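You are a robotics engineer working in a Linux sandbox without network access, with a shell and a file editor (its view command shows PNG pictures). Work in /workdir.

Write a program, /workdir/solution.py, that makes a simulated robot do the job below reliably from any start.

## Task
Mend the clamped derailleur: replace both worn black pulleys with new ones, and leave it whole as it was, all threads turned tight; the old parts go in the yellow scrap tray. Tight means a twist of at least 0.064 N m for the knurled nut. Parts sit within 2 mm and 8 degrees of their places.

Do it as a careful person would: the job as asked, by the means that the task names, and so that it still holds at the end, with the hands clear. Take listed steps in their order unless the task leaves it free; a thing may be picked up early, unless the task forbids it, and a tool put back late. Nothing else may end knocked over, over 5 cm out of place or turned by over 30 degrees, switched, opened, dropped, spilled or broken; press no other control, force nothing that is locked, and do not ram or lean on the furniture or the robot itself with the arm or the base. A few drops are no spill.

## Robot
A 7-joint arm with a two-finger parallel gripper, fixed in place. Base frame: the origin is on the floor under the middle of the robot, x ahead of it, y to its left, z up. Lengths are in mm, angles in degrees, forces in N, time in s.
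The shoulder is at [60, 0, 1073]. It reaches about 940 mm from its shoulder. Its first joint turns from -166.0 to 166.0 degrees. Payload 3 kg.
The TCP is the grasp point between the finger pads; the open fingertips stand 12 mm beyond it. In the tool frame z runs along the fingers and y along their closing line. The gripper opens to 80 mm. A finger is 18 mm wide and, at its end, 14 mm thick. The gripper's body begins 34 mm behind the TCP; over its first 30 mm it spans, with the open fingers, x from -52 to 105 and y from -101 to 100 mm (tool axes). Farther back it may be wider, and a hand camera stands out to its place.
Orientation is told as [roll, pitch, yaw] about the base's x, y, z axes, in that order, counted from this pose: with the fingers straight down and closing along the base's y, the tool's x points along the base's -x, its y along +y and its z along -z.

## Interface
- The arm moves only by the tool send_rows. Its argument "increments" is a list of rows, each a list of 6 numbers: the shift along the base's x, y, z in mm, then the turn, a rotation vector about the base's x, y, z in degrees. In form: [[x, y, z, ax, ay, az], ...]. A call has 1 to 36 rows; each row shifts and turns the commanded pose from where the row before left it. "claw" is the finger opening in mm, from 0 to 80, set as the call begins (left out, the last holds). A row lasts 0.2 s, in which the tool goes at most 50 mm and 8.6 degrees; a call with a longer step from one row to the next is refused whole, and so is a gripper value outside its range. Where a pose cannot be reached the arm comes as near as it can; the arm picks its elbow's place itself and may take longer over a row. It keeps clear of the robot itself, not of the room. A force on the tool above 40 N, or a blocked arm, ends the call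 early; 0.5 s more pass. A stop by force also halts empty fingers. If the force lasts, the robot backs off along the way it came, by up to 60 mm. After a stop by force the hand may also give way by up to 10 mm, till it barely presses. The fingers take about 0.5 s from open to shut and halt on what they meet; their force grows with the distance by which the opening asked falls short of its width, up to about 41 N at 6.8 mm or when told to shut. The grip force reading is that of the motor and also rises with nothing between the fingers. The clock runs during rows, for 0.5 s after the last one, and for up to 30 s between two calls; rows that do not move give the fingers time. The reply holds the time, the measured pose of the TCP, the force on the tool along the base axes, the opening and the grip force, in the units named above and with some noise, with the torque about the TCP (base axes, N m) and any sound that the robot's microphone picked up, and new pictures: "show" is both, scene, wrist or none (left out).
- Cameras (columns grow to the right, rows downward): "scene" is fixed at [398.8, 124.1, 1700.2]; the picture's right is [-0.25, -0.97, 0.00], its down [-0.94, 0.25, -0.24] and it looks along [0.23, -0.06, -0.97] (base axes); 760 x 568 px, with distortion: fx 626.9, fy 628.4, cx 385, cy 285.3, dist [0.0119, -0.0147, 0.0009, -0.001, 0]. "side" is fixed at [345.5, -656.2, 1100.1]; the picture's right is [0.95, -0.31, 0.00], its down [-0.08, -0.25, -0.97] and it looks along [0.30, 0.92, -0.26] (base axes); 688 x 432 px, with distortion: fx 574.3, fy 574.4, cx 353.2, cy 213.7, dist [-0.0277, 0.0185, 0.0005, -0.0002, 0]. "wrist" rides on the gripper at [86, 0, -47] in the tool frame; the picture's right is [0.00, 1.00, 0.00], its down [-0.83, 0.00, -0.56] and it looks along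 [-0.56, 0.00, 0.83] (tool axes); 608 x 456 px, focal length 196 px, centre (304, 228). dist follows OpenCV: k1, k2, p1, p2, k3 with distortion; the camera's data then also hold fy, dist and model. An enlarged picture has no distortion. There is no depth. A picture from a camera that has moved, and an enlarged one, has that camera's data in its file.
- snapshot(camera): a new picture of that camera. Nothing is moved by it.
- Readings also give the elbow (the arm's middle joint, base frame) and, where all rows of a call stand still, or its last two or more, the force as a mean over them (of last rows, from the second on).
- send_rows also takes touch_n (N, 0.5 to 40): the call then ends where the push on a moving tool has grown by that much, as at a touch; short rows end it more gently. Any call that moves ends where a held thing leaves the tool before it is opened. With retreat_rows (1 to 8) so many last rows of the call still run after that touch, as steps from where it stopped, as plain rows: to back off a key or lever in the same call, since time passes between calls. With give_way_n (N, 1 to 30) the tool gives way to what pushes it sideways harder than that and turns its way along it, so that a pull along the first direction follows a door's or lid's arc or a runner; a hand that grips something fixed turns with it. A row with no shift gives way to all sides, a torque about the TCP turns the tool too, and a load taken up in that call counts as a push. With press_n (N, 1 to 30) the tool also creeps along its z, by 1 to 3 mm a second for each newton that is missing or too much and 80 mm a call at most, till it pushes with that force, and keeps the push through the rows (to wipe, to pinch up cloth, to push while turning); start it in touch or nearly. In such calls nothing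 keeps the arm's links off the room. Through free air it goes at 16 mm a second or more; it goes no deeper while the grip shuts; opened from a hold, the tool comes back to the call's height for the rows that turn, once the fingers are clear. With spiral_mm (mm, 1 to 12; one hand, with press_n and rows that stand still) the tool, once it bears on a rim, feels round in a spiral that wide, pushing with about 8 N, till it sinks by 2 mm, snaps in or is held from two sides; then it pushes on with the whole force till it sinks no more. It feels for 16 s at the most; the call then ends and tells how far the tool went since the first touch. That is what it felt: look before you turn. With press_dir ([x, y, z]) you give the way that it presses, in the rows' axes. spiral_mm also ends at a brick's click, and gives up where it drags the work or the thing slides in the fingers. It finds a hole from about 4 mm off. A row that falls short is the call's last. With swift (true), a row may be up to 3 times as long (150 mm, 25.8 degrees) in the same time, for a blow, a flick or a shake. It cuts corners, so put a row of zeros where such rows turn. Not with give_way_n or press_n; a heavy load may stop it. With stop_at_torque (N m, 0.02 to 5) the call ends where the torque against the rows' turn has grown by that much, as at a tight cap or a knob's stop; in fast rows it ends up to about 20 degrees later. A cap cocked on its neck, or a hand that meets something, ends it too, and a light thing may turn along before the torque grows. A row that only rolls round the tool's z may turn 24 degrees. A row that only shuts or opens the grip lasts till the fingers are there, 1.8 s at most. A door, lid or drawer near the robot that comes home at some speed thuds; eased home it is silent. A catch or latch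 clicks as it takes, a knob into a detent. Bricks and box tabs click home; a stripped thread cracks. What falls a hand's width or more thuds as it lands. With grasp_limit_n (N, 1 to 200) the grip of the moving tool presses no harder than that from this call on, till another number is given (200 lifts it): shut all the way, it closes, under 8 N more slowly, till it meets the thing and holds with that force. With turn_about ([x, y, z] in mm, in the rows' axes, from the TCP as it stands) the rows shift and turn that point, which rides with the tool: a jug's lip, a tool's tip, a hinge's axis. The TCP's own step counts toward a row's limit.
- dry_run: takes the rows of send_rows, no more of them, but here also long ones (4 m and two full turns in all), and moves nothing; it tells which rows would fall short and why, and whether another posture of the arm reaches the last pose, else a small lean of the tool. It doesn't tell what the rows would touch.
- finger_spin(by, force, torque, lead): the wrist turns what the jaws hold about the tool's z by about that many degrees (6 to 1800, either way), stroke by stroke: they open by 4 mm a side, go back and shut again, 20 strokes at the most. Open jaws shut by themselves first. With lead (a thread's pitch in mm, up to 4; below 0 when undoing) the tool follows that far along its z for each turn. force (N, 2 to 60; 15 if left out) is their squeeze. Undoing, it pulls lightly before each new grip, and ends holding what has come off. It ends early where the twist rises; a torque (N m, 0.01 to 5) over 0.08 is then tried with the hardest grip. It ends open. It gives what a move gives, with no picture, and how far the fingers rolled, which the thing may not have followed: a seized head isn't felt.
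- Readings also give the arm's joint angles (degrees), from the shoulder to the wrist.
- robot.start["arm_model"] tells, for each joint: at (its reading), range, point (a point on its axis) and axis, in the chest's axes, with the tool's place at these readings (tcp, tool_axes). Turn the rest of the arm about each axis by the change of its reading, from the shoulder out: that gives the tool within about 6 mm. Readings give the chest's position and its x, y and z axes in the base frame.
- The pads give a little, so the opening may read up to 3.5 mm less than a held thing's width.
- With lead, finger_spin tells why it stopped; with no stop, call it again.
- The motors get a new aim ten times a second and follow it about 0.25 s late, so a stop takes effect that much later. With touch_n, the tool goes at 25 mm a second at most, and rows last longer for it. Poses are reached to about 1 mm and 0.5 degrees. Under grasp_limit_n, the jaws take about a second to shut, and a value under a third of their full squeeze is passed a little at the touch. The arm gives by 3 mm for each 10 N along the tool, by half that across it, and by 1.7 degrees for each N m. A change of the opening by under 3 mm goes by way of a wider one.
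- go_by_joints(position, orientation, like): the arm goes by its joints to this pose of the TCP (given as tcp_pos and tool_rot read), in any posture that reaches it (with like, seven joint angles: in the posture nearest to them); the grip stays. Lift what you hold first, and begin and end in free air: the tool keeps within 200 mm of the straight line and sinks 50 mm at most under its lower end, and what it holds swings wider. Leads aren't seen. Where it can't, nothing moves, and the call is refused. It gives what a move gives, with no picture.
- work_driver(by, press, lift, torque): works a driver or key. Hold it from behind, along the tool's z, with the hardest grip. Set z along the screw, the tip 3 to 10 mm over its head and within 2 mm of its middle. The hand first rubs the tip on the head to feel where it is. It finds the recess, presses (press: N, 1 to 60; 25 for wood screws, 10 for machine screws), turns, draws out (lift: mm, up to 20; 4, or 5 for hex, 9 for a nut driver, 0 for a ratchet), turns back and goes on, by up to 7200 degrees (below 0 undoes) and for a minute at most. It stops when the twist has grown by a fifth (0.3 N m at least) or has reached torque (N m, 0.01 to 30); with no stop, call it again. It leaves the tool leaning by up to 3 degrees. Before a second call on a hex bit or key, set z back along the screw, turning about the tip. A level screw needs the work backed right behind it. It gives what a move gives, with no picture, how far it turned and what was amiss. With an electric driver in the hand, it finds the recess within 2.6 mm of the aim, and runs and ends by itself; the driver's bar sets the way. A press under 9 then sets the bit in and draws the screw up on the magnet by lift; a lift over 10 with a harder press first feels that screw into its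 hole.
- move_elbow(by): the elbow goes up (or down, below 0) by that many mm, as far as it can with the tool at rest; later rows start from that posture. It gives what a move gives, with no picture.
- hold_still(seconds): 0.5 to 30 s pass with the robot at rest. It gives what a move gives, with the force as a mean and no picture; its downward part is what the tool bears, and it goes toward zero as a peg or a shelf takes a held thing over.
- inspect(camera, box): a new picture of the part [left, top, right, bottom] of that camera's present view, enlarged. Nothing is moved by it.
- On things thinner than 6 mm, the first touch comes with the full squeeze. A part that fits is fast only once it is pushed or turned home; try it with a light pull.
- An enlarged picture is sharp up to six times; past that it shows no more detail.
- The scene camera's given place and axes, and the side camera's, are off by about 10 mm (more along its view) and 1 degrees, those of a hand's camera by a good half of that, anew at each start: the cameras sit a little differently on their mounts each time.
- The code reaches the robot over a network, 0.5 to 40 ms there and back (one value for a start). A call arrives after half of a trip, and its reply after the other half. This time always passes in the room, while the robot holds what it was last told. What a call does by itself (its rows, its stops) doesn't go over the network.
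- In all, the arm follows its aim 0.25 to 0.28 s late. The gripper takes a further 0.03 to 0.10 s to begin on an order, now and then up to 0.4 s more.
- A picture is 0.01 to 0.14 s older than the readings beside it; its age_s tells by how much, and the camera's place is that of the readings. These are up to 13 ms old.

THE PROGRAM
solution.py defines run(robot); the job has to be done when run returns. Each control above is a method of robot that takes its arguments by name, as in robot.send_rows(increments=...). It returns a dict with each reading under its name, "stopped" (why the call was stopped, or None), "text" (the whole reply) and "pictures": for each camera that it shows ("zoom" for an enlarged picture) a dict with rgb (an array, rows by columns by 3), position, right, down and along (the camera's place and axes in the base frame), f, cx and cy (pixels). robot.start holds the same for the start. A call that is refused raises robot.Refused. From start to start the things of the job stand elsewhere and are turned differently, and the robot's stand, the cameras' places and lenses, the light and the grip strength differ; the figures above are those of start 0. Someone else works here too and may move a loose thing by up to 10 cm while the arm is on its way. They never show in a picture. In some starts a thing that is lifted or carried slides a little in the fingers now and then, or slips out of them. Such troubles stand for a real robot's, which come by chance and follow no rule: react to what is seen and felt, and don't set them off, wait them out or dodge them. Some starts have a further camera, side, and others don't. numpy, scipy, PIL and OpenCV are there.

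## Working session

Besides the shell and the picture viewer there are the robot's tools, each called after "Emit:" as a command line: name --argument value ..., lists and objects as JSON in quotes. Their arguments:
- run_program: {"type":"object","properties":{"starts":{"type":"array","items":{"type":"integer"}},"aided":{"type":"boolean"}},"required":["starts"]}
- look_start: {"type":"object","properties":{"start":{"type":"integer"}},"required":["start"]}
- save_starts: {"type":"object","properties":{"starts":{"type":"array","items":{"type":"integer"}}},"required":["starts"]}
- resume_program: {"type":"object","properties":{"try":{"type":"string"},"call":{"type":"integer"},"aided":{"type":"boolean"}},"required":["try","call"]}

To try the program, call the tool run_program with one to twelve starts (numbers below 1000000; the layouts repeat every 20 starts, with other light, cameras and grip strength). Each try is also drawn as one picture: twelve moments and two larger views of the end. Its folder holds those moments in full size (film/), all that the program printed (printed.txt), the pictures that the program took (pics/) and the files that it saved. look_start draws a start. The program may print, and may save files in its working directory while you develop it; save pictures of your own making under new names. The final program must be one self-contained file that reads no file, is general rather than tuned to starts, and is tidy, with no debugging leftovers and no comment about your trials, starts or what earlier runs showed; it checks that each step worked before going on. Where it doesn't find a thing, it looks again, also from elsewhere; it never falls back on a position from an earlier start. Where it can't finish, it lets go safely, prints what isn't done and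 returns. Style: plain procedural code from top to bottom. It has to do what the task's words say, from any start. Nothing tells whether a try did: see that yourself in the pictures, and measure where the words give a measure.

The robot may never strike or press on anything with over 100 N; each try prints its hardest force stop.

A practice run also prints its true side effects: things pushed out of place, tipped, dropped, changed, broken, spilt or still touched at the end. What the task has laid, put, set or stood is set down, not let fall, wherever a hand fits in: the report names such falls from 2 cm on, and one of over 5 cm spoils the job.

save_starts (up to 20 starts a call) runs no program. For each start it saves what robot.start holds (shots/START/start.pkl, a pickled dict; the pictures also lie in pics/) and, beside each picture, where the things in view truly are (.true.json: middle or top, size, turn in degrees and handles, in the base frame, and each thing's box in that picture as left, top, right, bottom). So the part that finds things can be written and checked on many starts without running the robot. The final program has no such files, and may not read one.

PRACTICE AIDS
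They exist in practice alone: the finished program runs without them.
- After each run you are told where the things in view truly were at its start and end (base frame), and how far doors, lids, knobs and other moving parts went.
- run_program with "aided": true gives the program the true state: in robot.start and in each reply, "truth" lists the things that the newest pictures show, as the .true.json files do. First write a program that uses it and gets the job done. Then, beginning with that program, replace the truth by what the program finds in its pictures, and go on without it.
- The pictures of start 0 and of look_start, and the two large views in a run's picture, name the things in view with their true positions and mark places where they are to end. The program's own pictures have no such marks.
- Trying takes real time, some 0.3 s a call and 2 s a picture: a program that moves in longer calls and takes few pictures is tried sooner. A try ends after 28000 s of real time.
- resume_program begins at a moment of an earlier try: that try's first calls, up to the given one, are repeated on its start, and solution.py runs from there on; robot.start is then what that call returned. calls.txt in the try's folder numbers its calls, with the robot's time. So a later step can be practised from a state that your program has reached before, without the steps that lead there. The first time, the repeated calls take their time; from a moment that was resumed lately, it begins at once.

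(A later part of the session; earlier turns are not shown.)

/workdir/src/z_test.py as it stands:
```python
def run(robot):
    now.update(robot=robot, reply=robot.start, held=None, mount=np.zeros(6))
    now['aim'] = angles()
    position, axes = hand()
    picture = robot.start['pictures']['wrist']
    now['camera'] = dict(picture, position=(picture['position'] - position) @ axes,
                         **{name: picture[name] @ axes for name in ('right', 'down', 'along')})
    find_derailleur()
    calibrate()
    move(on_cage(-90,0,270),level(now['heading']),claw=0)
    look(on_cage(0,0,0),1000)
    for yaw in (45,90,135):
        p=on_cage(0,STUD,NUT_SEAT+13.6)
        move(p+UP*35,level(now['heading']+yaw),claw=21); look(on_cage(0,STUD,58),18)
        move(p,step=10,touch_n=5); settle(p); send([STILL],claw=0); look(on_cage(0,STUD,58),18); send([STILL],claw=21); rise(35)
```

```bash
cd /workdir && ls src && wc -l src/*.py && cat build.sh && cat src/a_head.py src/b_shapes.py src/c_vision.py
```

```text
a_head.py
b_shapes.py
c_vision.py
d_arm.py
e_rig.py
f_room.py
g_find.py
h_handle.py
i_thread.py
j_job.py
z_test.py
   45 src/a_head.py
   97 src/b_shapes.py
  167 src/c_vision.py
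   84 src/d_arm.py
  100 src/e_rig.py
  125 src/f_room.py
   55 src/g_find.py
  236 src/h_handle.py
   78 src/i_thread.py
   88 src/j_job.py
   15 src/z_test.py
 1090 total
#!/bin/bash
cd /workdir
if [ "$1" = final ]; then cat src/[a-y]_*.py > solution.py; elif [ "$1" = test ]; then cat src/[a-y]_*.py src/z_test.py harness.py > solution.py; else cat src/[a-y]_*.py harness.py > solution.py; fi
python3 -m py_compile solution.py && wc -l solution.py
"""Replace both worn pulleys of the clamped derailleur.

Lengths are in mm and angles in degrees. A pose is a pair (position, 3x3 axes) in the base frame.
The hand's own axes equal the base's while it points down with no turn. A part's origin is the
middle of the face that it rests on.
"""
import cv2
import numpy as np
from scipy.optimize import least_squares
from scipy.spatial.transform import Rotation

UP = np.array([0.0, 0.0, 1.0])
STILL = [0.0] * 6

# The derailleur: half the distance between its studs, and heights over the bench.
STUD = 36.0
SIDES = (('left', STUD), ('right', -STUD))
PULLEY_SEAT = 43.0
PLATE_SEAT = 51.0
NUT_SEAT = 53.0
STUD_TOP = 61.0
NUT_HEIGHT = 10.0
PITCH = 0.8
TIGHT = 0.064

TRAY_INSIDE = (41.0, 66.0)
TRAY_FLOOR = 4.0
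TRAY_HEIGHT = 26.0

FINGERTIP = 12.5        # how far the fingers reach beyond the TCP
TRAVEL = 92.0           # height of the TCP over the bench on its way
USUAL_BENCH = 740.0     # a first guess of the bench's height, for aiming the cameras
SURE = 0.36             # the score from which a part counts as seen

now = {}                # what is known at present: the last reply, the calibration, the places of things


class Failed(Exception):
    """The job cannot go on."""


class Dropped(Exception):
    """The held part has left the fingers."""


# ---------------------------------------------------------------- shapes of the parts

def turn(yaw, pitch=0.0, roll=0.0):
    return Rotation.from_euler('xyz', [roll, pitch, yaw], degrees=True).as_matrix()


def heading(axes):
    return np.degrees(np.arctan2(axes[1, 0], axes[0, 0]))


def slant(axes):
    return np.degrees(np.arccos(np.clip(axes[2, 2], -1, 1)))


def apart(a, b):
    return np.hypot(a[0] - b[0], a[1] - b[1])


def ring(radius, centre=0.0, corners=48):
    return centre + radius * np.exp(2j * np.pi * np.arange(corners) / corners)


def edge(corners, z, count, lower=False):
    """Rows of point, tangent and face normal along a level outline, given anticlockwise as complex numbers."""
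    loop = np.append(corners, corners[0])
    run = np.append(0, np.cumsum(np.abs(np.diff(loop))))
    at = (np.arange(count) + 0.5) * run[-1] / count
    point = np.interp(at, run, loop)
    way = np.diff(loop)[np.searchsorted(run, at) - 1]
    way /= np.abs(way)
    zero = np.zeros(count)
    face = [way.imag, -way.real, zero] if lower else [zero, zero, zero + 1]
    return np.column_stack([point.real, point.imag, zero + z, way.real, way.imag, zero] + face)


def mirrored(quarter):
    half = np.append(quarter, -np.conj(quarter[::-1]))
    return np.append(half, -half)


def pulley_edges(flank):
    """flank: radius and angle of the corners of half a tooth, from its tip to the bottom of the gap."""
    half = np.array([radius * np.exp(1j * np.radians(angle)) for radius, angle in flank])
    teeth = np.outer(ring(1, corners=11), np.append(np.conj(half[::-1]), half)).ravel()
    holes = [edge(ring(1.75, -centre), 5.5, 8) for centre in ring(14.3, corners=11)]
    return np.vstack(holes + [edge(teeth, 5.5, 176), edge(teeth, 2.5, 110, lower=True),
                              edge(ring(11.0), 8, 60), edge(ring(3.15), 8, 20)])


def plate_edges():
    end = STUD + 15 * np.exp(1j * np.radians(np.linspace(0, 124, 10)))
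    outline = mirrored(np.append(end, 14 + 9j))
    return np.vstack([edge(outline, 2, 170), edge(outline, 0, 90, lower=True),
                      edge(ring(2.85, STUD), 2, 30), edge(ring(2.85, -STUD), 2, 30)])


def nut_edges():
    return np.vstack([edge(ring(7.5), NUT_HEIGHT, 70), edge(ring(2.87), NUT_HEIGHT, 50),
                      edge(ring(7.45), 0.15, 50, lower=True)])


def lying_nut_edges():
    rims = np.vstack([edge(ring(7.35), z, 60, lower=True) for z in (-5, 5)])
    ribs = [[7.4 * p.real, 7.4 * p.imag, z, 0, 0, 1, p.real, p.imag, 0]
            for p in ring(1, corners=24) for z in (-3.5, -1.2, 1.2, 3.5)]
    rows = np.vstack([rims, ribs]).reshape(-1, 3, 3) @ turn(0, 90).T
    rows[:, 0, 2] += 7.4
    return rows.reshape(-1, 9)


def tray_rim(across, along, radius):
    return mirrored(along - radius + 1j * (across - radius) + radius * np.exp(1j * np.linspace(0, np.pi / 2, 5)))


def spots(points, z):
    return np.column_stack([np.real(points), np.imag(points), np.full(len(points), z)])


# edges: what a camera sees of the part; period: the turn after which it looks the same;
# patch and colour: points on it, and the ranges of its chroma there against that of the bench;
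# size: its radius; grip: the height of the TCP over its origin; below: how far the fingers may reach past it;
# width: what the jaws read on it; opening: what they open to around it.
NUT = dict(name='knurled nut', edges=nut_edges(), period=0, size=7.5, grip=13.4, below=0, width=14.0, opening=28,
           patch=spots(ring(5.2, corners=12), NUT_HEIGHT), colour=((0.05, 0.5), (0.35, 3.0)))
LYING_NUT = dict(NUT, edges=lying_nut_edges(), period=180, patch=spots(ring(3.5, corners=12), 13.5))
PLATE = dict(name='cage plate', edges=plate_edges(), period=180, size=51, grip=14.7, below=0, width=12.8, opening=28,
             patch=spots(np.append(ring(11, STUD, 8), ring(11, -STUD, 8)), 2), colour=((-0.25, 0.08), (-0.4, 0.03)))
OLD = dict(name='worn black pulley', period=360 / 11, size=24.5, grip=12.8, below=3.5, width=47.7, opening=60,
           edges=pulley_edges([(24.4, 0.1), (20.6, 3.0), (18.9, 6.3), (18.2, 16.3)]),
           patch=spots(ring(17, corners=11), 5.5), colour=((-0.3, 0.25), (-0.45, 0.4)))
NEW = dict(OLD, name='new red pulley', colour=((0.5, 3.0), (-0.8, 0.6)),
           edges=pulley_edges([(24.4, 2.1), (22.5, 4.8), (19.9, 8.4), (18.8, 12.0), (18.4, 16.3)]))
TRAY = dict(name='yellow scrap tray', edges=edge(tray_rim(45, 70, 8), TRAY_HEIGHT, 240), period=180, size=80,
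            walls=edge(tray_rim(*TRAY_INSIDE, 4), TRAY_HEIGHT, 120),
            patch=spots(tray_rim(34, 58, 12), 4), colour=((-0.15, 0.3), (0.3, 3.0)))


# ---------------------------------------------------------------- pictures

def make_view(picture, mount=np.zeros(6)):
    """A picture with its camera's pose, corrected by mount: a shift and a turn in the camera's axes."""
    left, _, right = np.linalg.svd(np.column_stack([picture['right'], picture['down'], picture['along']]))
    axes = left @ right
    return dict(picture, raw=picture, fields={}, at=picture['position'] + axes @ mount[:3],
                axes=axes @ Rotation.from_rotvec(mount[3:6], degrees=True).as_matrix())


def project(view, points):
    seen = (np.asarray(points, float) - view['at']) @ view['axes']
    depth = np.maximum(seen[..., 2], 1e-3)
    x, y = seen[..., 0] / depth, seen[..., 1] / depth
    if view.get('dist') is not None:
        k1, k2, p1, p2, k3 = view['dist']
        r2 = np.minimum(x * x + y * y, 1.5)
        bend = 1 + k1 * r2 + k2 * r2 ** 2 + k3 * r2 ** 3
        x, y = x * bend + 2 * p1 * x * y + p2 * (r2 + 2 * x * x), y * bend + 2 * p2 * x * y + p1 * (r2 + 2 * y * y)
    return np.stack([view['cx'] + view['f'] * x - 0.5, view['cy'] + view.get('fy', view['f']) * y - 0.5], -1)


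def sample(view, points):
    """The colours at a grid of points; black outside the picture."""
    pixels = np.clip(project(view, points), -1e4, 1e4).astype(np.float32)
    return cv2.remap(view['rgb'], pixels, None, cv2.INTER_LINEAR)


def level_grid(centre, cells, step):
    along = np.arange(-cells, cells + 1) * step
    x, y = np.meshgrid(along, along)
    return np.stack([x, y, 0 * x], -1) + centre


def chroma(rgb):
    """log(red / green) and log(green / blue), which do not change with the brightness."""
    return -np.diff(np.log(rgb.astype(np.float32) + 6), axis=-1)


def edge_field(rgb, blur):
    """The direction of the edge at each pixel as a vector of twice its angle, of length near 1 where it is clear."""
    smooth = cv2.GaussianBlur(np.log(rgb.astype(np.float32) + 20), (0, 0), blur)
    dx = cv2.Sobel(smooth, cv2.CV_32F, 1, 0, scale=blur / 8)
    dy = cv2.Sobel(smooth, cv2.CV_32F, 0, 1, scale=blur / 8)
    xx, yy, xy = (dx * dx).sum(-1), (dy * dy).sum(-1), (dx * dy).sum(-1)
    strength = np.sqrt(xx + yy)
    return np.dstack([yy - xx, -2 * xy]) / (strength * (strength + 0.05) + 1e-9)[..., None]


def facing(edges, pose, view):
    """The edges of a part at this pose that face the camera."""
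    eye = (view['at'] - pose[0]) @ pose[1]
    return edges[((eye - edges[:, :3]) * edges[:, 6:]).sum(1) > 0]


def has_colour(part, pose, view):
    colour = np.median(chroma(sample(view, [part['patch'] @ pose[1].T + pose[0]]))[0], 0) - now['bench colour']
    return all(low < value < high for value, (low, high) in zip(colour, part['colour']))


def agreement(view, edges, positions, axes, blur):
    """For each of many poses, how well the picture's edges run along those of the part (1 at the best)."""
    pixels = round(max(1.0, blur * view['f'] / np.linalg.norm(positions[0] - view['at'])) * 2) / 2
    if pixels not in view['fields']:
        view['fields'][pixels] = edge_field(view['rgb'], pixels)
    axes = (view['axes'].T @ axes).astype(np.float32)
    edges = edges.astype(np.float32)
    seen = axes @ edges[:, :3].T + ((positions - view['at']) @ view['axes']).astype(np.float32)[..., None]
    way = axes @ edges[:, 3:6].T
    x, y = seen[:, 0] / seen[:, 2], seen[:, 1] / seen[:, 2]
    dx, dy = way[:, 0] - x * way[:, 2], way[:, 1] - y * way[:, 2]
    field = cv2.remap(view['fields'][pixels], np.float32(view['cx'] - 0.5 + view['f'] * x),
                      np.float32(view['cy'] - 0.5 + view['f'] * y), cv2.INTER_LINEAR)
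    return ((field[..., 0] * (dx * dx - dy * dy) + field[..., 1] * 2 * dx * dy) / (dx * dx + dy * dy + 1e-9)).mean(1)


def sight_axes(view, point):
    """Axes whose z runs along the line of sight to a point."""
    ray = (point - view['at']) / np.linalg.norm(point - view['at'])
    side = np.cross(view['axes'][:, 1], ray)
    side /= np.linalg.norm(side)
    return np.column_stack([side, np.cross(ray, side), ray])


def fit(part, views, pose, across, along, tilt):
    """Refine a pose on the edges in the views; gives the pose and its score.

    It may be off by about so many mm across and along the first view's line of sight, and by tilt degrees.
    """
    frame = sight_axes(views[0], pose[0])
    spread = np.array([across, across, along, tilt, tilt, tilt]) + 1e-3
    middle = part['edges'][:, :3].mean(0)
    pivot = pose[0] + pose[1] @ middle
    edges = [facing(part['edges'], pose, view) for view in views]
    chance = np.random.default_rng(0)
    mean, cover = np.zeros(6), np.eye(6)
    for blur in np.repeat([0.8, 0.4, 0.2, 0.12], 5):
        draws = np.vstack([mean, chance.multivariate_normal(mean, cover, 300)])
        axes = Rotation.from_rotvec(draws[:, 3:] * spread[3:] @ frame.T, degrees=True).as_matrix() @ pose[1]
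        positions = pivot + draws[:, :3] * spread[:3] @ frame.T - axes @ middle
        scores = np.mean([agreement(view, e, positions, axes, blur) for view, e in zip(views, edges)], 0)
        best = draws[np.argsort(0.002 * (draws ** 2).sum(1) - scores)[:30]]
        cover = 0.25 * cover + (best - mean).T @ (best - mean) / len(best)
        mean = best.mean(0)
    return (positions[0], axes[0]), scores[0]


def scan(part, view, near, reach, yaws=None, keep=4):
    """The best places for a level part within reach of near, at near's height, as (score, pose)."""
    step = max(0.25, reach / 200, part['size'] / 70, 0.8 * np.linalg.norm(near - view['at']) / view['f'])
    if yaws is None:
        yaws = np.arange(0, part['period'] or 1, np.degrees(3 * step / part['size']))
    top = near + UP * np.median(part['edges'][:, 2])
    inner, outer = int((part['size'] + 12) / step), int(reach / step) + 1
    field = edge_field(sample(view, level_grid(top, inner + outer, step)), 1.3)
    maps = []
    for yaw in yaws:
        edges = facing(part['edges'], (near, turn(yaw)), view)
        rays = edges[:, :3] @ turn(yaw).T + near - view['at']
        flat = view['at'] + rays * (top[2] - view['at'][2]) / rays[:, 2:] - top
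        way = edges[:, 3:6] @ turn(yaw).T
        way = way - rays * way[:, 2:] / rays[:, 2:]
        angle = 2 * np.arctan2(way[:, 1], way[:, 0])
        cell = np.clip(np.rint(flat / step).astype(int) + inner, 0, 2 * inner)
        stamp = np.zeros((2 * inner + 1, 2 * inner + 1, 2), np.float32)
        np.add.at(stamp, (cell[:, 1], cell[:, 0]), np.column_stack([np.cos(angle), np.sin(angle)]) / len(edges))
        maps.append(cv2.matchTemplate(field, stamp, cv2.TM_CCORR))
    score, which = np.max(maps, 0), np.argmax(maps, 0)
    places = level_grid(near, outer, step)
    found = []
    for _ in range(keep):
        cell = np.unravel_index(np.argmax(score), score.shape)
        found.append((score[cell], (places[cell], turn(yaws[which[cell]]))))
        score[np.linalg.norm(places - places[cell], axis=-1) < 0.4 * part['size']] = -1
    return found


def spot_cage(view, near, reach):
    """The derailleur by its colours: two brass spots on a grey plate, over a blue base, with nothing red around.

    Gives the point midway between the nuts' tops and the heading in which the base extends, or None.
    """
    tops, ground = (level_grid(near - UP * drop, int(reach / 2), 2.0) for drop in (0, NUT_SEAT))
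    seen = sample(view, tops).any(-1) & sample(view, ground).any(-1)
    if not seen.any():
        return None
    usual = np.median(chroma(sample(view, ground))[seen], 0)
    high, low = ((chroma(sample(view, grid)) - usual) * seen[..., None] for grid in (tops, ground))
    brass = cv2.GaussianBlur(high[..., 1], (0, 0), 2) - cv2.GaussianBlur(high[..., 1], (0, 0), 5)
    peaks = (brass == cv2.dilate(brass, np.ones((9, 9)))) & (brass > 0.05)
    places, strengths = tops[peaks], np.minimum(brass[peaks], 0.12)
    blue, red = ground[low.sum(-1) < -0.3], tops[high[..., 0] > 0.5]
    misfit = np.abs(np.linalg.norm(places[:, None] - places, axis=-1) - 2 * STUD) / 12
    best, found = 0.02, None
    for i, j in zip(*np.nonzero(misfit < 1)):
        middle, left = (places[i] + places[j]) / 2, places[i] - places[j]
        axes = turn(np.degrees(np.arctan2(-left[0], left[1])))
        base = (np.abs((blue - middle) @ axes - [35, 0, 0]) < 60).all(1).sum() / 60 ** 2
        teeth = (np.abs((red - middle) @ axes) < [25, 55, 1]).all(1).sum() / (25 * 55)
        plate = sample(view, [middle + np.outer(np.linspace(-0.28, 0.28, 9), left)])
        grey = np.mean(np.abs(chroma(plate) - usual + 0.09).max(-1) < 0.13)
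        score = min(strengths[i], strengths[j]) * (base - 10 * teeth) * grey * (1 - misfit[i, j] ** 2)
        if score > best:
            best, found = score, (middle, heading(axes))
    return found
```

```bash
cd /workdir && cat src/d_arm.py src/e_rig.py src/f_room.py
```

```text
# ---------------------------------------------------------------- the arm

def tcp():
    return np.array(now['reply']['tcp_pos'], float)


def azimuth(point):
    return np.degrees(np.arctan2(point[1], point[0]))


def angles():
    """The hand's yaw, pitch and roll; the last joint tells which full turn the yaw is in."""
    roll, pitch, yaw = now['reply']['tool_rot']
    rough = azimuth(tcp()) - now['reply']['joint angles'][6]
    return np.array([yaw + 360 * round((rough - yaw) / 360), pitch, roll])


def hand():
    return tcp(), turn(*angles())


def level(yaw):
    return np.array([yaw, 0.0, 0.0])


def can_turn_to(yaw, point):
    return -112 < yaw - azimuth(point) < 190


def send(rows, **options):
    now['reply'] = reply = now['robot'].send_rows(increments=np.asarray(rows, float).tolist(), **options)
    if now['carried'] and reply['grip_width'] < now['things'][now['carried']][0]['width'] - 2.5:
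        now['carried'] = None
        raise Dropped
    return reply


def move(point, aim=None, step=35, **options):
    """A straight move of the TCP, the hand turning to the angles aim. False if a touch ended it."""
    if aim is not None:
        now['aim'] = np.asarray(aim, float)
    start, shift = angles(), point - tcp()
    count = int(max(np.linalg.norm(shift) / step, np.abs(now['aim'] - start).sum() / 8.4)) + 1
    axes = Rotation.from_matrix([turn(*between) for between in np.linspace(start, now['aim'], count + 1)])
    rows = np.column_stack([np.tile(shift / count, (count, 1)), (axes[1:] * axes[:-1].inv()).as_rotvec(degrees=True)])
    return not any(send(rows[first:first + 36], **options)['stopped'] for first in range(0, count, 36))


def rise(by, **options):
    return move(tcp() + UP * by, **options)


def settle(point, within=0.35):
    """Work off what a move has left over."""
    for _ in range(4):
        if np.linalg.norm((point - tcp()) * [1, 1, 0.6]) > within:
            move(point)


def open_to(width):
    now['carried'] = None
    send([STILL], claw=min(80.0, float(width)))


def rolls(by, lift=0.0):
    count = int(abs(by) / 23.5) + 1
    return [[0, 0, lift / count, 0, 0, by / count]] * count


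def look(point, half):
    """A picture of the hand's camera, at rest, enlarged to half mm on each side of point."""
    send([STILL])
    position, axes = hand()
    camera = dict(now['camera'], position=position + axes @ now['camera']['position'],
                  **{name: axes @ now['camera'][name] for name in ('right', 'down', 'along')})
    view = make_view(camera, now['mount'])
    size = np.array(camera['rgb'].shape[1::-1])
    span = np.minimum(size / 2, half * view['f'] / np.linalg.norm(point - view['at']) * size / size[1])
    middle = np.clip(project(view, point), span, size - span)
    reply = now['robot'].inspect(camera='wrist', box=[int(v) for v in np.append(middle - span, middle + span)])
    zoom = reply['pictures']['zoom']
    return make_view(dict(camera, **{name: zoom[name] for name in ('rgb', 'f', 'cx', 'cy')}), now['mount'])


# ---------------------------------------------------------------- finding the derailleur

def on_cage(ahead, left, height):
    """A point in the derailleur's own axes: from the middle of its cage, and over the bench."""
    return now['cage'] + turn(now['heading']) @ [ahead, left, height]


def set_cage(nut_tops, yaw):
    now['cage'], now['heading'] = nut_tops - UP * (NUT_SEAT + NUT_HEIGHT), yaw


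def over_bench(point, height):
    return np.array([point[0], point[1], now['cage'][2] + height])


def find_derailleur():
    """Spot it with the fixed camera, then confirm it from above with the hand's camera."""
    home = tcp()
    guess = np.array([400, 0, USUAL_BENCH + NUT_SEAT + NUT_HEIGHT])
    for swing in (None, -35, -70, 20):
        if swing is not None:
            move(np.append(tcp()[:2], home[2]))
            aside = turn(azimuth(home) + swing) @ [380, 0, home[2]]
            move(aside, level(np.clip(0, azimuth(aside) - 90, azimuth(aside) + 90)), touch_n=10)
            send([STILL])
        found = None
        for camera in ('scene', 'wrist'):
            found = found or spot_cage(make_view(now['robot'].snapshot(camera=camera)['pictures'][camera]), guess, 900)
        if found and np.hypot(*found[0][:2]) < 900:
            set_cage(*found)
            move(on_cage(0, 0, 210), level(now['heading']), claw=30)
            found = spot_cage(look(found[0], 150), found[0], 120)
            if found:
                return set_cage(*found)
    raise Failed('the derailleur was not found')


def nut_pixels(view, reach):
    """Where the tops of the nuts show in the picture, by side."""
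    top = dict(NUT, edges=NUT['edges'][NUT['edges'][:, 2] > 0])
    seen = []
    for side in (STUD, -STUD):
        rough = scan(top, view, on_cage(0, side, NUT_SEAT), reach)[0][1]
        pose, score = fit(top, [view], rough, 0.5, 1, 0)
        if score > 0.3:
            seen.append((view['raw'], side, project(view, pose[0] + UP * NUT_HEIGHT)))
    return seen


def adjust(sightings, height, doubt):
    """Solve for the camera's mount and the cage's place that explain the sightings; gives their misses in mm."""
    def misses(x):
        rows = []
        for picture, side, pixel in sightings:
            view, top = make_view(picture, x[:6]), x[6:9] + turn(x[9]) @ [0, side, 0]
            rows.append((project(view, top) - pixel) * np.linalg.norm(top - view['at']) / view['f'])
        return np.concatenate(rows + [x[:3] * 0.02, x[3:6] * 0.15, [(x[8] - height) * 0.15 / doubt]])

    start = np.concatenate([now['mount'], on_cage(0, 0, NUT_SEAT + NUT_HEIGHT), [now['heading']]])
    result = least_squares(misses, start, loss='soft_l1', f_scale=0.15)
    now['mount'] = result.x[:6]
    set_cage(result.x[6:9], result.x[9])
    return np.linalg.norm(result.fun[:-7].reshape(-1, 2), axis=1)


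def feel_nut_top():
    """The height of the nuts' tops, by a light touch with the shut fingers."""
    above = on_cage(0, -STUD, NUT_SEAT + NUT_HEIGHT + FINGERTIP + 8)
    move(above + UP * 20, level(now['heading'] + 90), claw=0)
    move(above, step=10, touch_n=4)
    if move(above - UP * 16, step=2, touch_n=3):
        raise Failed('the nut was not felt where it was seen')
    send([STILL] * 3, press_n=4)
    height = tcp()[2] - FINGERTIP
    rise(30)
    return height


def calibrate():
    """Look at the nuts from all round, to learn both where the cage is and how the camera sits on the hand."""
    for _ in range(2):
        views, sightings = [], []
        height = on_cage(0, 0, NUT_SEAT + NUT_HEIGHT)[2]
        for ahead, left, up, yaw, pitch in ((30, 0, 170, 0, 0), (0, 0, 110, 0, 0), (0, 20, 130, -70, 0),
                                            (0, 0, 100, -80, 0), (0, 0, 120, 30, -15), (0, 0, 110, 45, 22),
                                            (0, 0, 100, 170, 0), (0, -30, 130, 130, 0), (0, 0, 100, 90, 0)):
            move(on_cage(ahead, left, up), [now['heading'] + yaw, pitch, 0], claw=50)
            views.append(look(on_cage(0, 0, NUT_SEAT + NUT_HEIGHT), 55))
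            sightings += nut_pixels(views[-1], 16)
            if sightings:
                adjust(sightings, height, 20)
        sightings = [seen for view in views for seen in nut_pixels(make_view(view['raw'], now['mount']), 2)]
        if len(sightings) >= 12 and np.median(adjust(sightings, height, 20)) < 0.4:
            adjust(sightings, feel_nut_top(), 0.1)
            return
        now['mount'] = np.zeros(6)
        find_derailleur()
    raise Failed('the nuts of the derailleur could not be measured')


# ---------------------------------------------------------------- room for the hand

def tidy(mask, operation, cells):
    return cv2.morphologyEx(mask.astype(np.uint8), operation, np.ones((cells, cells))) > 0


def blobs(mask, least):
    """The connected parts of a mask with at least so many cells, the largest first."""
    count, labels = cv2.connectedComponents(mask.astype(np.uint8), connectivity=4)
    parts = sorted((labels == label for label in range(1, count)), key=np.count_nonzero, reverse=True)
    return [part for part in parts if part.sum() >= least]


def survey():
    """Map the free bench and what stands on and around it; note roughly where the tray and the new pulleys are."""
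    move(on_cage(-110, 0, 280), level(now['heading']), claw=0)
    view = look(on_cage(0, 0, 0), 1000)
    grid = level_grid(on_cage(-40, 0, 0), 130, 3.0)
    ahead, left, _ = np.moveaxis((grid - now['cage']) @ turn(now['heading']), -1, 0)
    rgb = sample(view, grid)
    seen = tidy(rgb.any(-1), cv2.MORPH_ERODE, 5)
    front = seen & (np.abs(ahead + 150) < 100) & (np.abs(left) < 180)
    colour, light = chroma(cv2.GaussianBlur(rgb, (0, 0), 1)), np.log(rgb.sum(-1) + 20.0)
    now['bench colour'] = np.median(colour[front], 0)
    colour, light = colour - now['bench colour'], light - np.median(light[front])
    plain = seen & (np.abs(colour).max(-1) < 0.045) & (np.abs(colour.sum(-1)) < 0.05) & (np.abs(light) < 0.6)
    bench = max(blobs(tidy(plain, cv2.MORPH_OPEN, 5), 1), key=lambda part: (part & front).sum(), default=None)
    if bench is None:
        raise Failed('no free bench was seen')

    cage = (np.abs(ahead - 35) < 85) & (np.abs(left) < 85)
    yellow = blobs(tidy(colour[..., 1] > 0.3, cv2.MORPH_CLOSE, 5) & seen, 500)[:1]
    red = blobs(tidy(colour[..., 0] > 0.5, cv2.MORPH_CLOSE, 9) & seen, 110)[:2]
    board = np.zeros_like(bench)
    if red:
        ends = [grid[part].mean(0) for part in red]
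        line = np.abs((grid - np.mean(ends, 0)) @ turn(azimuth(ends[-1] - ends[0])))
        board = (line[..., 0] < 68) & (line[..., 1] < 150) & ~bench
    tray = tidy(yellow[0], cv2.MORPH_DILATE, 9) if yellow else np.zeros_like(bench)
    other = tidy(seen & ~(bench | cage | board | tray), cv2.MORPH_OPEN, 7)
    walls = tidy(other & (colour.sum(-1) < 0.06), cv2.MORPH_OPEN, 7)
    heights = np.select([walls, other, board & ~tray], [1000, 120, 10], 0)
    heights[1::2], heights[:, 1::2] = 0, 0
    links = [(0, side * STUD, STUD_TOP) for side in (1, -1)]
    links += [(p.real, p.imag, PULLEY_SEAT) for side in (-1, 0, 1) for p in ring(15, side * STUD * 1j, 10)]
    links += [(p.real, p.imag, 55) for middle in np.linspace(24 + 22j, 60 - 28j, 5) for p in ring(11, middle, 8)]
    now['fixed'] = np.vstack([(grid + heights[..., None] * UP)[heights > 0], [on_cage(*link) for link in links]])
    room = 3.0 * cv2.distanceTransform(np.pad(bench, 1).astype(np.uint8), cv2.DIST_L2, 5)[1:-1, 1:-1]
    now['free'] = grid[::3, ::3].reshape(-1, 3), room[::3, ::3].ravel()

    for keys, part, masks, height in ((['tray'], TRAY, yellow, 0), (['left new', 'right new'], NEW, red, 18)):
        places = [grid[mask].mean(0) for mask in masks] + [on_cage(-60, 0, 0)] * 2
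        for key, place in zip(keys, places):
            towards = (view['at'] - place) * (height + 12) / (view['at'] - place)[2]
            now['things'][key] = part, (over_bench(place + towards, height), np.eye(3))


def obstacles(but=None):
    """The tops of all that the hand must keep clear of."""
    tops = [part.get('walls', part['edges'])[::2, :3] @ pose[1].T + pose[0]
            for key, (part, pose) in now['things'].items() if key not in (but, now['carried'])]
    return np.vstack(tops + [now['fixed']])


def clearance(tops, point, aim, opening):
    """The least gap between the hand and these tops; a gap at the fingers counts fourfold."""
    tops = tops[(np.abs(tops[:, :2] - point[:2]).max(1) < 170) & (tops[:, 2] > point[2] - FINGERTIP + 1.5)] - point
    tops[:, 2] = np.minimum(tops[:, 2], 150)
    x, y, z = (tops @ turn(*aim)).T
    least = 50.0
    for back, front, right, left, bottom, weight in (
            (9, 9, opening / 2 + 15, opening / 2 + 15, -50, 4),     # fingertips
            (11, 11, opening / 2 + 26, opening / 2 + 26, 19, 4),    # knuckles
            (32, 32, 101, 101, 34, 1),                              # body
            (105, 52, 18, 18, 34, 1),                               # camera
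            (45, 80, 80, 45, 95, 1)):                               # wrist
        gaps = np.max([-back - x, x - front, -right - y, y - left, bottom - z], 0)
        least = min(least, weight * gaps.min(initial=50))
    return least


def travel(point, aim):
    """Go up, across and down to a point, turning the hand where there is room for that."""
    height = max(point[2], now['cage'][2] + TRAVEL)
    if tcp()[2] < height - 3:
        rise(height - tcp()[2], step=15)
    old, aim, tops = now['aim'], np.asarray(aim, float), obstacles()
    here, there, middle = tcp(), np.append(point[:2], height), np.append(on_cage(-60, 0, 0)[:2], height)

    def merit(legs):
        poses = np.array([np.append(here, old)] + [np.append(*leg) for leg in legs])
        gap = min(clearance(tops, pose[:3], pose[3:], now['reply']['grip_width'])
                  for a, b in zip(poses, poses[1:]) for pose in np.linspace(a, b, 12))
        return min(gap, 15) - len(legs)

    legs = max([[(there, aim)], [(here, aim), (there, aim)], [(there, old), (there, aim)],
                [(middle, old), (middle, aim), (there, aim)]], key=merit)
    for leg in legs + [(point, aim)] * bool(point[2] < height - 1):
        if not move(*leg, step=25 if now['carried'] else 35):
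            raise Failed('the way of the hand was blocked')


def hover(point, height):
    """Bring the camera over a point, as near as the hand has room."""
    tops = obstacles()
    for share in np.linspace(0, 1, 9):
        spot = over_bench(point + (on_cage(-60, 0, 0) - point) * share, height)
        aim = level(np.clip(now['aim'][0], azimuth(spot) - 110, azimuth(spot) + 185))
        if np.hypot(*spot[:2]) < 840 and clearance(tops, spot, aim, 60) > 12:
            break
    travel(spot, aim)


def free_spot(part, aim):
    """A place on the bare bench, near the derailleur, where the hand can set this part down."""
    places, room = now['free']
    places = places[room > part['size'] + 22]
    tops = obstacles()
    for place in places[np.argsort(np.linalg.norm(places - on_cage(-130, 0, 0), axis=1))]:
        if (np.hypot(*(tops - place)[:, :2].T).min() > part['size'] + 30 and can_turn_to(aim[0], place)
                and clearance(tops, place + UP * part['grip'], aim, part['opening']) > 15):
            return place
    raise Failed('there is no room on the bench for the ' + part['name'])
```

```bash
cd /workdir && cat src/g_find.py src/h_handle.py
```

```text
# ---------------------------------------------------------------- finding loose parts

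def is_another(key, pose, view):
    """Whether what shows at this pose is the other part of the same kind."""
    part = now['things'][key][0]
    ray = sight_axes(view, pose[0] + UP * 5)[:, 2]
    return any(np.linalg.norm(np.cross(place[0] - pose[0], ray)) < 0.3 * part['size'] + 4
               for name, (other, place) in now['things'].items() if name != key and other['name'] == part['name'])


def candidates(key, view, near, reach, heights):
    """What could be this part in the picture, the likeliest first, as (shape, pose)."""
    part = now['things'][key][0]
    shapes = (NUT, LYING_NUT) if part['name'] == NUT['name'] else (part,)
    found = [(score, shape, pose) for shape in shapes for height in heights
             for score, pose in scan(shape, view, over_bench(near, height), reach)
             if score > 0.17 and has_colour(shape, pose, view) and not is_another(key, pose, view)]
    return [entry[1:] for entry in sorted(found, key=lambda entry: -entry[0])]


def look_closely(key, near, reach):
    """Note the part's pose if it is within reach of near; gives the picture that shows it."""
    hover(near, max(TRAVEL, near[2] - now['cage'][2] + 2 * now['things'][key][0]['size']))
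    view = look(near + UP * 5, now['things'][key][0]['size'] + reach + 8)
    fits = [(fit(shape, [view], pose, 1, 4, 4), shape)
            for shape, pose in candidates(key, view, near, reach, [near[2] - now['cage'][2]])[:2]]
    if fits:
        (pose, score), shape = max(fits, key=lambda entry: entry[0][1])
        if score > SURE:
            now['things'][key] = shape, pose
            return view
    return None


def find(key):
    """Look for a part where it was last, then from higher up around there, then all over the bench."""
    part, (last, _) = now['things'][key]
    view = look_closely(key, last, 25 if part is TRAY else 14)
    if view:
        return view
    around = [on_cage(ahead, left, 0) for ahead in (-230, -70, 90) for left in (-170, 0, 150)]
    for middle in [last] + sorted(around, key=lambda point: apart(point, last)):
        hover(middle, 190)
        wide = look(over_bench(middle, 10), 125 + part['size'])
        tried = []
        for shape, pose in candidates(key, wide, middle, 120, [0] if part is TRAY else [2, 16, 50]):
            if len(tried) < 3 and all(apart(pose[0], other) > 15 for other in tried):
                tried.append(pose[0])
                pose, score = fit(shape, [wide], pose, 1, 12, 6)
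                view = score > 0.25 and look_closely(key, pose[0], 20)
                if view:
                    return view
    raise Failed('the ' + part['name'] + ' was not found')


# ---------------------------------------------------------------- picking and placing

def leaning(normal, yaw):
    """The angles of a hand with this yaw whose z runs along normal."""
    x, y, z = normal @ turn(yaw)
    return np.array([yaw, np.degrees(np.arctan2(x, z)), -np.degrees(np.arcsin(y))])


def best_aim(key, point, aims, opening):
    """Of these angles for the hand at point, those with the most room and the least turning."""
    tops = obstacles(but=key)
    return max((aim for aim in aims if can_turn_to(aim[0], point)),
               key=lambda aim: min(clearance(tops, point, aim, opening), 25) - 0.03 * abs(aim[0] - now['aim'][0]))


def grip_yaws(key):
    """The yaws at which the jaws meet the part well; on the derailleur they close across the cage."""
    part, pose = now['things'][key]
    if part is not PLATE and min(apart(pose[0], on_cage(0, side, 0)) for side in (STUD, -STUD)) < 3:
        return now['heading'] + np.array([-90, 90])
    step = {0: 10, 180: 180}.get(part['period'], part['period'] / 2)
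    return heading(pose[1]) + (0 if step == 180 else 90) + step * np.arange(-round(540 / step), round(540 / step))


def take_hold(key):
    """Note that the jaws, just shut, hold this part where it was seen."""
    part, pose = now['things'][key]
    position, axes = hand()
    now['grip'] = (pose[0] - position) @ axes * [1, 0, 1], axes.T @ pose[1]
    now['carried'] = key


def pick(key, attempt):
    """Find the part, look again from just over it, grip it and lift it. False if that did not work."""
    first = find(key)
    part, pose = now['things'][key]
    normal = pose[1][:, 2] if slant(pose[1]) > 5 and part is not LYING_NUT else UP
    aims = [leaning(normal, yaw) for yaw in grip_yaws(key)]
    if part is LYING_NUT:
        aims = [aim + [0, -12, 0] for aim in aims]
    opening = part['opening'] - (4 if attempt % 2 else 0)
    aim = best_aim(key, pose[0] + normal * part['grip'], aims, opening)
    open_to(opening)
    travel(pose[0] + normal * (part['grip'] + 38), aim)
    second = look(pose[0] + UP * 5, part['size'] + 12)
    pose = fit(part, [first, second], pose, 0.5, 3, 3)[0]
    if fit(part, [second], pose, 0.3, 0.3, 1)[1] < SURE:
        return False
    now['things'][key] = part, pose
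    if part['period'] == 180:
        aim[0] += (heading(pose[1]) - aim[0] + 90) % 180 - 90

    point = pose[0] + normal * (part['grip'] + (1.5 if part is LYING_NUT else 0))
    move(point + normal * 18, aim)
    settle(point + normal * 18, 0.6)
    below = part['below'] if pose[0][2] > now['cage'][2] + 14 else 0
    if move(point - normal * below, step=4, touch_n=5):
        settle(point - normal * below)
    elif (tcp() - point) @ normal < 2.5:
        rise(0.4)
    else:
        move(point + normal * 38)
        return False
    send([STILL], claw=0)
    if abs(now['reply']['grip_width'] - part['width']) > 2.0:
        open_to(opening)
        move(point + normal * 38)
        return False
    take_hold(key)
    return move(tcp() + normal * 24, step=4, touch_n=12) or let_go(key)


def let_go(key):
    """Open the jaws just enough, and draw the hand straight up."""
    part = now['things'][key][0]
    now['things'][key] = part, held_pose()
    open_to(now['reply']['grip_width'] + 7)
    rise(30, step=15)
    return False


def held_pose():
    position, axes = hand()
    return position + axes @ now['grip'][0], axes @ now['grip'][1]


def measure_grip():
    """See how the part lies in the jaws now, as it may have slid."""
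    part = now['things'][now['carried']][0]
    view = look(held_pose()[0] + UP * 4, part['size'] + 12)
    expected = held_pose()
    pose, score = fit(part, [view], expected, 0.4, 0.3, 1.5)
    if score < 0.42:
        yaws = heading(expected[1]) + np.array([-4, 0, 4]) if part is PLATE else None
        rough = [entry for drop in (0, 4) for entry in scan(part, view, expected[0] - UP * drop, 14, yaws, keep=2)]
        rough = [entry[1] for entry in sorted(rough, key=lambda entry: -entry[0])[:3]]
        pose, score = max([(pose, score)] + [fit(part, [view], start, 1, 4, 6) for start in rough],
                          key=lambda entry: entry[1])
    if score > 0.25:
        position, axes = hand()
        now['grip'] = (pose[0] - position) @ axes, axes.T @ pose[1]


def carriage(yaw):
    """The angles that hold the part level at this yaw of the hand, and the way from its origin to the TCP then."""
    x, y, z = now['grip'][1][:, 2]
    aim = np.array([yaw, -np.degrees(np.arcsin(x)), np.degrees(np.arctan2(y, z))])
    if slant(now['grip'][1]) < 1.5:
        aim = level(yaw)
    return aim, -turn(*aim) @ now['grip'][0]


def set_down(key, place, yaw, slack):
    """Lower the held part till it or the fingers touch, and let go if that is within slack mm over place."""
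    aim, offset = carriage(yaw)
    travel(place + offset + UP * 45, aim)
    measure_grip()
    aim, offset = carriage(yaw)
    point = place + offset + UP * max(0, FINGERTIP - offset[2])
    move(point + UP * 32, aim)
    settle(point + UP * 32, 0.7)
    if move(point + UP * 7, step=5, touch_n=4):
        move(point - UP * 5, step=2, touch_n=2.5)
    if tcp()[2] - point[2] > slack:
        rise(35, step=10)
        return False
    let_go(key)
    return True


def park(key):
    """Set the held part down on the bench; a place that turns out to be taken is not tried again."""
    part = now['things'][key][0]
    yaw = now['heading'] + 90
    place = free_spot(part, level(yaw))
    if not set_down(key, place, yaw, 3):
        now['fixed'] = np.vstack([now['fixed'], place + UP * 25])
        return False
    find(key)
    return True


def stand_up(key):
    """Tip a nut that was picked up lying on its side back onto its face."""
    tops = obstacles()
    aims = [np.array([now['heading'] + yaw, 42, 0]) for yaw in (0, 90, -90, 180)]
    place = free_spot(dict(NUT, size=25), level(now['heading'] + 90))
    aim = max((aim for aim in aims if can_turn_to(aim[0], place)),
              key=lambda aim: min(clearance(tops, place + UP * 12, aim, 20), 25) - 0.03 * abs(aim[0] - now['aim'][0]))
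    travel(place + UP * 60, level(aim[0]))
    move(place + UP * 40, aim)
    move(place + UP * 3, step=3, touch_n=2.5)
    let_go(key)
    now['things'][key] = NUT, (place, np.eye(3))
    move(tcp() + UP * 30, level(aim[0]))


def in_tray(key):
    tray = now['things']['tray'][1]
    along, across, up = (now['things'][key][1][0] - tray[0]) @ tray[1]
    return abs(across) < TRAY_INSIDE[0] - 18 and abs(along) < TRAY_INSIDE[1] - 18 and up < TRAY_HEIGHT - 8


def tray_spot(key):
    """The place in the tray and the hand's yaw that leave room for the hand and for the other pulley."""
    position, axes = now['things']['tray'][1]
    others = [pose[0] for name, (part, pose) in now['things'].items() if part is OLD and name != key and in_tray(name)]
    tops = obstacles()
    tops = tops[(np.abs(tops[:, :2] - position[:2]).max(1) < 200) & (tops[:, 2] > position[2] + 18)]
    choices = []
    for along in (-27, -24, -20, -12, 0, 12, 20, 24, 27):
        for across in (-9, 0, 9):
            place = position + axes @ [along, across, TRAY_FLOOR]
            spread = min([apart(place, other) for other in others] + [50]) if others else 2 * abs(along)
            for yaw in heading(axes) + np.arange(-360, 400, 7.5):
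                if can_turn_to(yaw, place):
                    gap = clearance(tops, place + UP * FINGERTIP, level(yaw), OLD['width'] + 7)
                    merit = 3 * min(gap, 4) + 0.5 * min(gap, 12) + 0.5 * spread - 0.01 * abs(yaw - now['aim'][0])
                    choices.append((merit, place, yaw))
    return max(choices, key=lambda choice: choice[0])[1:]


def scrap(key):
    """Lay the held pulley in the tray, and see that it is there."""
    find('tray')
    if not set_down(key, *tray_spot(key), 12):
        return False
    find(key)
    return in_tray(key)


def slip_on(key, left, seat, slack):
    """Lower the held part onto its stud or studs, feeling for the hole if it catches. True once it is down."""
    part = now['things'][key][0]
    place = on_cage(0, left, seat)
    above = on_cage(0, left, STUD_TOP + 7)
    yaw = min((now['heading'] + side for side in ((90,) if part is NUT else (90, -90))
               if can_turn_to(now['heading'] + side, place)), key=lambda yaw: abs(yaw - now['aim'][0]))
    aim, offset = carriage(yaw)
    travel(above + offset + UP * 8, aim)
    for spiral in (3, 4, 5):
        measure_grip()
        aim, offset = carriage(yaw - ((heading(now['grip'][1]) + 90) % 180 - 90 if part is PLATE else 0))
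        move(above + offset, aim)
        settle(above + offset, 0.3)
        move(place + offset - UP * 1.5, step=2, touch_n=4)
        if held_pose()[0][2] - place[2] > slack:
            send([STILL] * 2, press_n=6, spiral_mm=spiral, press_dir=[0, 0, -1])
        if held_pose()[0][2] - place[2] <= slack:
            return True
        rise(above[2] + offset[2] + 4 - tcp()[2], step=4)
    return False


def sits(key, left, seat):
    """Whether the part is seen in its place on the derailleur."""
    now['things'][key] = now['things'][key][0], (on_cage(0, left, seat), now['things'][key][1][1])
    first = find(key)
    part, pose = now['things'][key]
    if apart(pose[0], on_cage(0, left, 0)) > 8:
        return False
    move(on_cage(45, left, TRAVEL + 20), level(now['heading']))
    pose = fit(part, [first, look(pose[0] + UP * 5, part['size'] + 12)], pose, 0.5, 3, 3)[0]
    now['things'][key] = part, pose
    return np.linalg.norm(pose[0] - on_cage(0, left, seat)) < 2 and slant(pose[1]) < 5


def mount(key, left, seat):
    """Fit the held pulley or plate; one that will not go on is set down, to be gripped anew."""
    if not slip_on(key, left, seat, 2.5 + now['things'][key][0]['below']):
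        park(key)
        return False
    let_go(key)
    return sits(key, left, seat)
```

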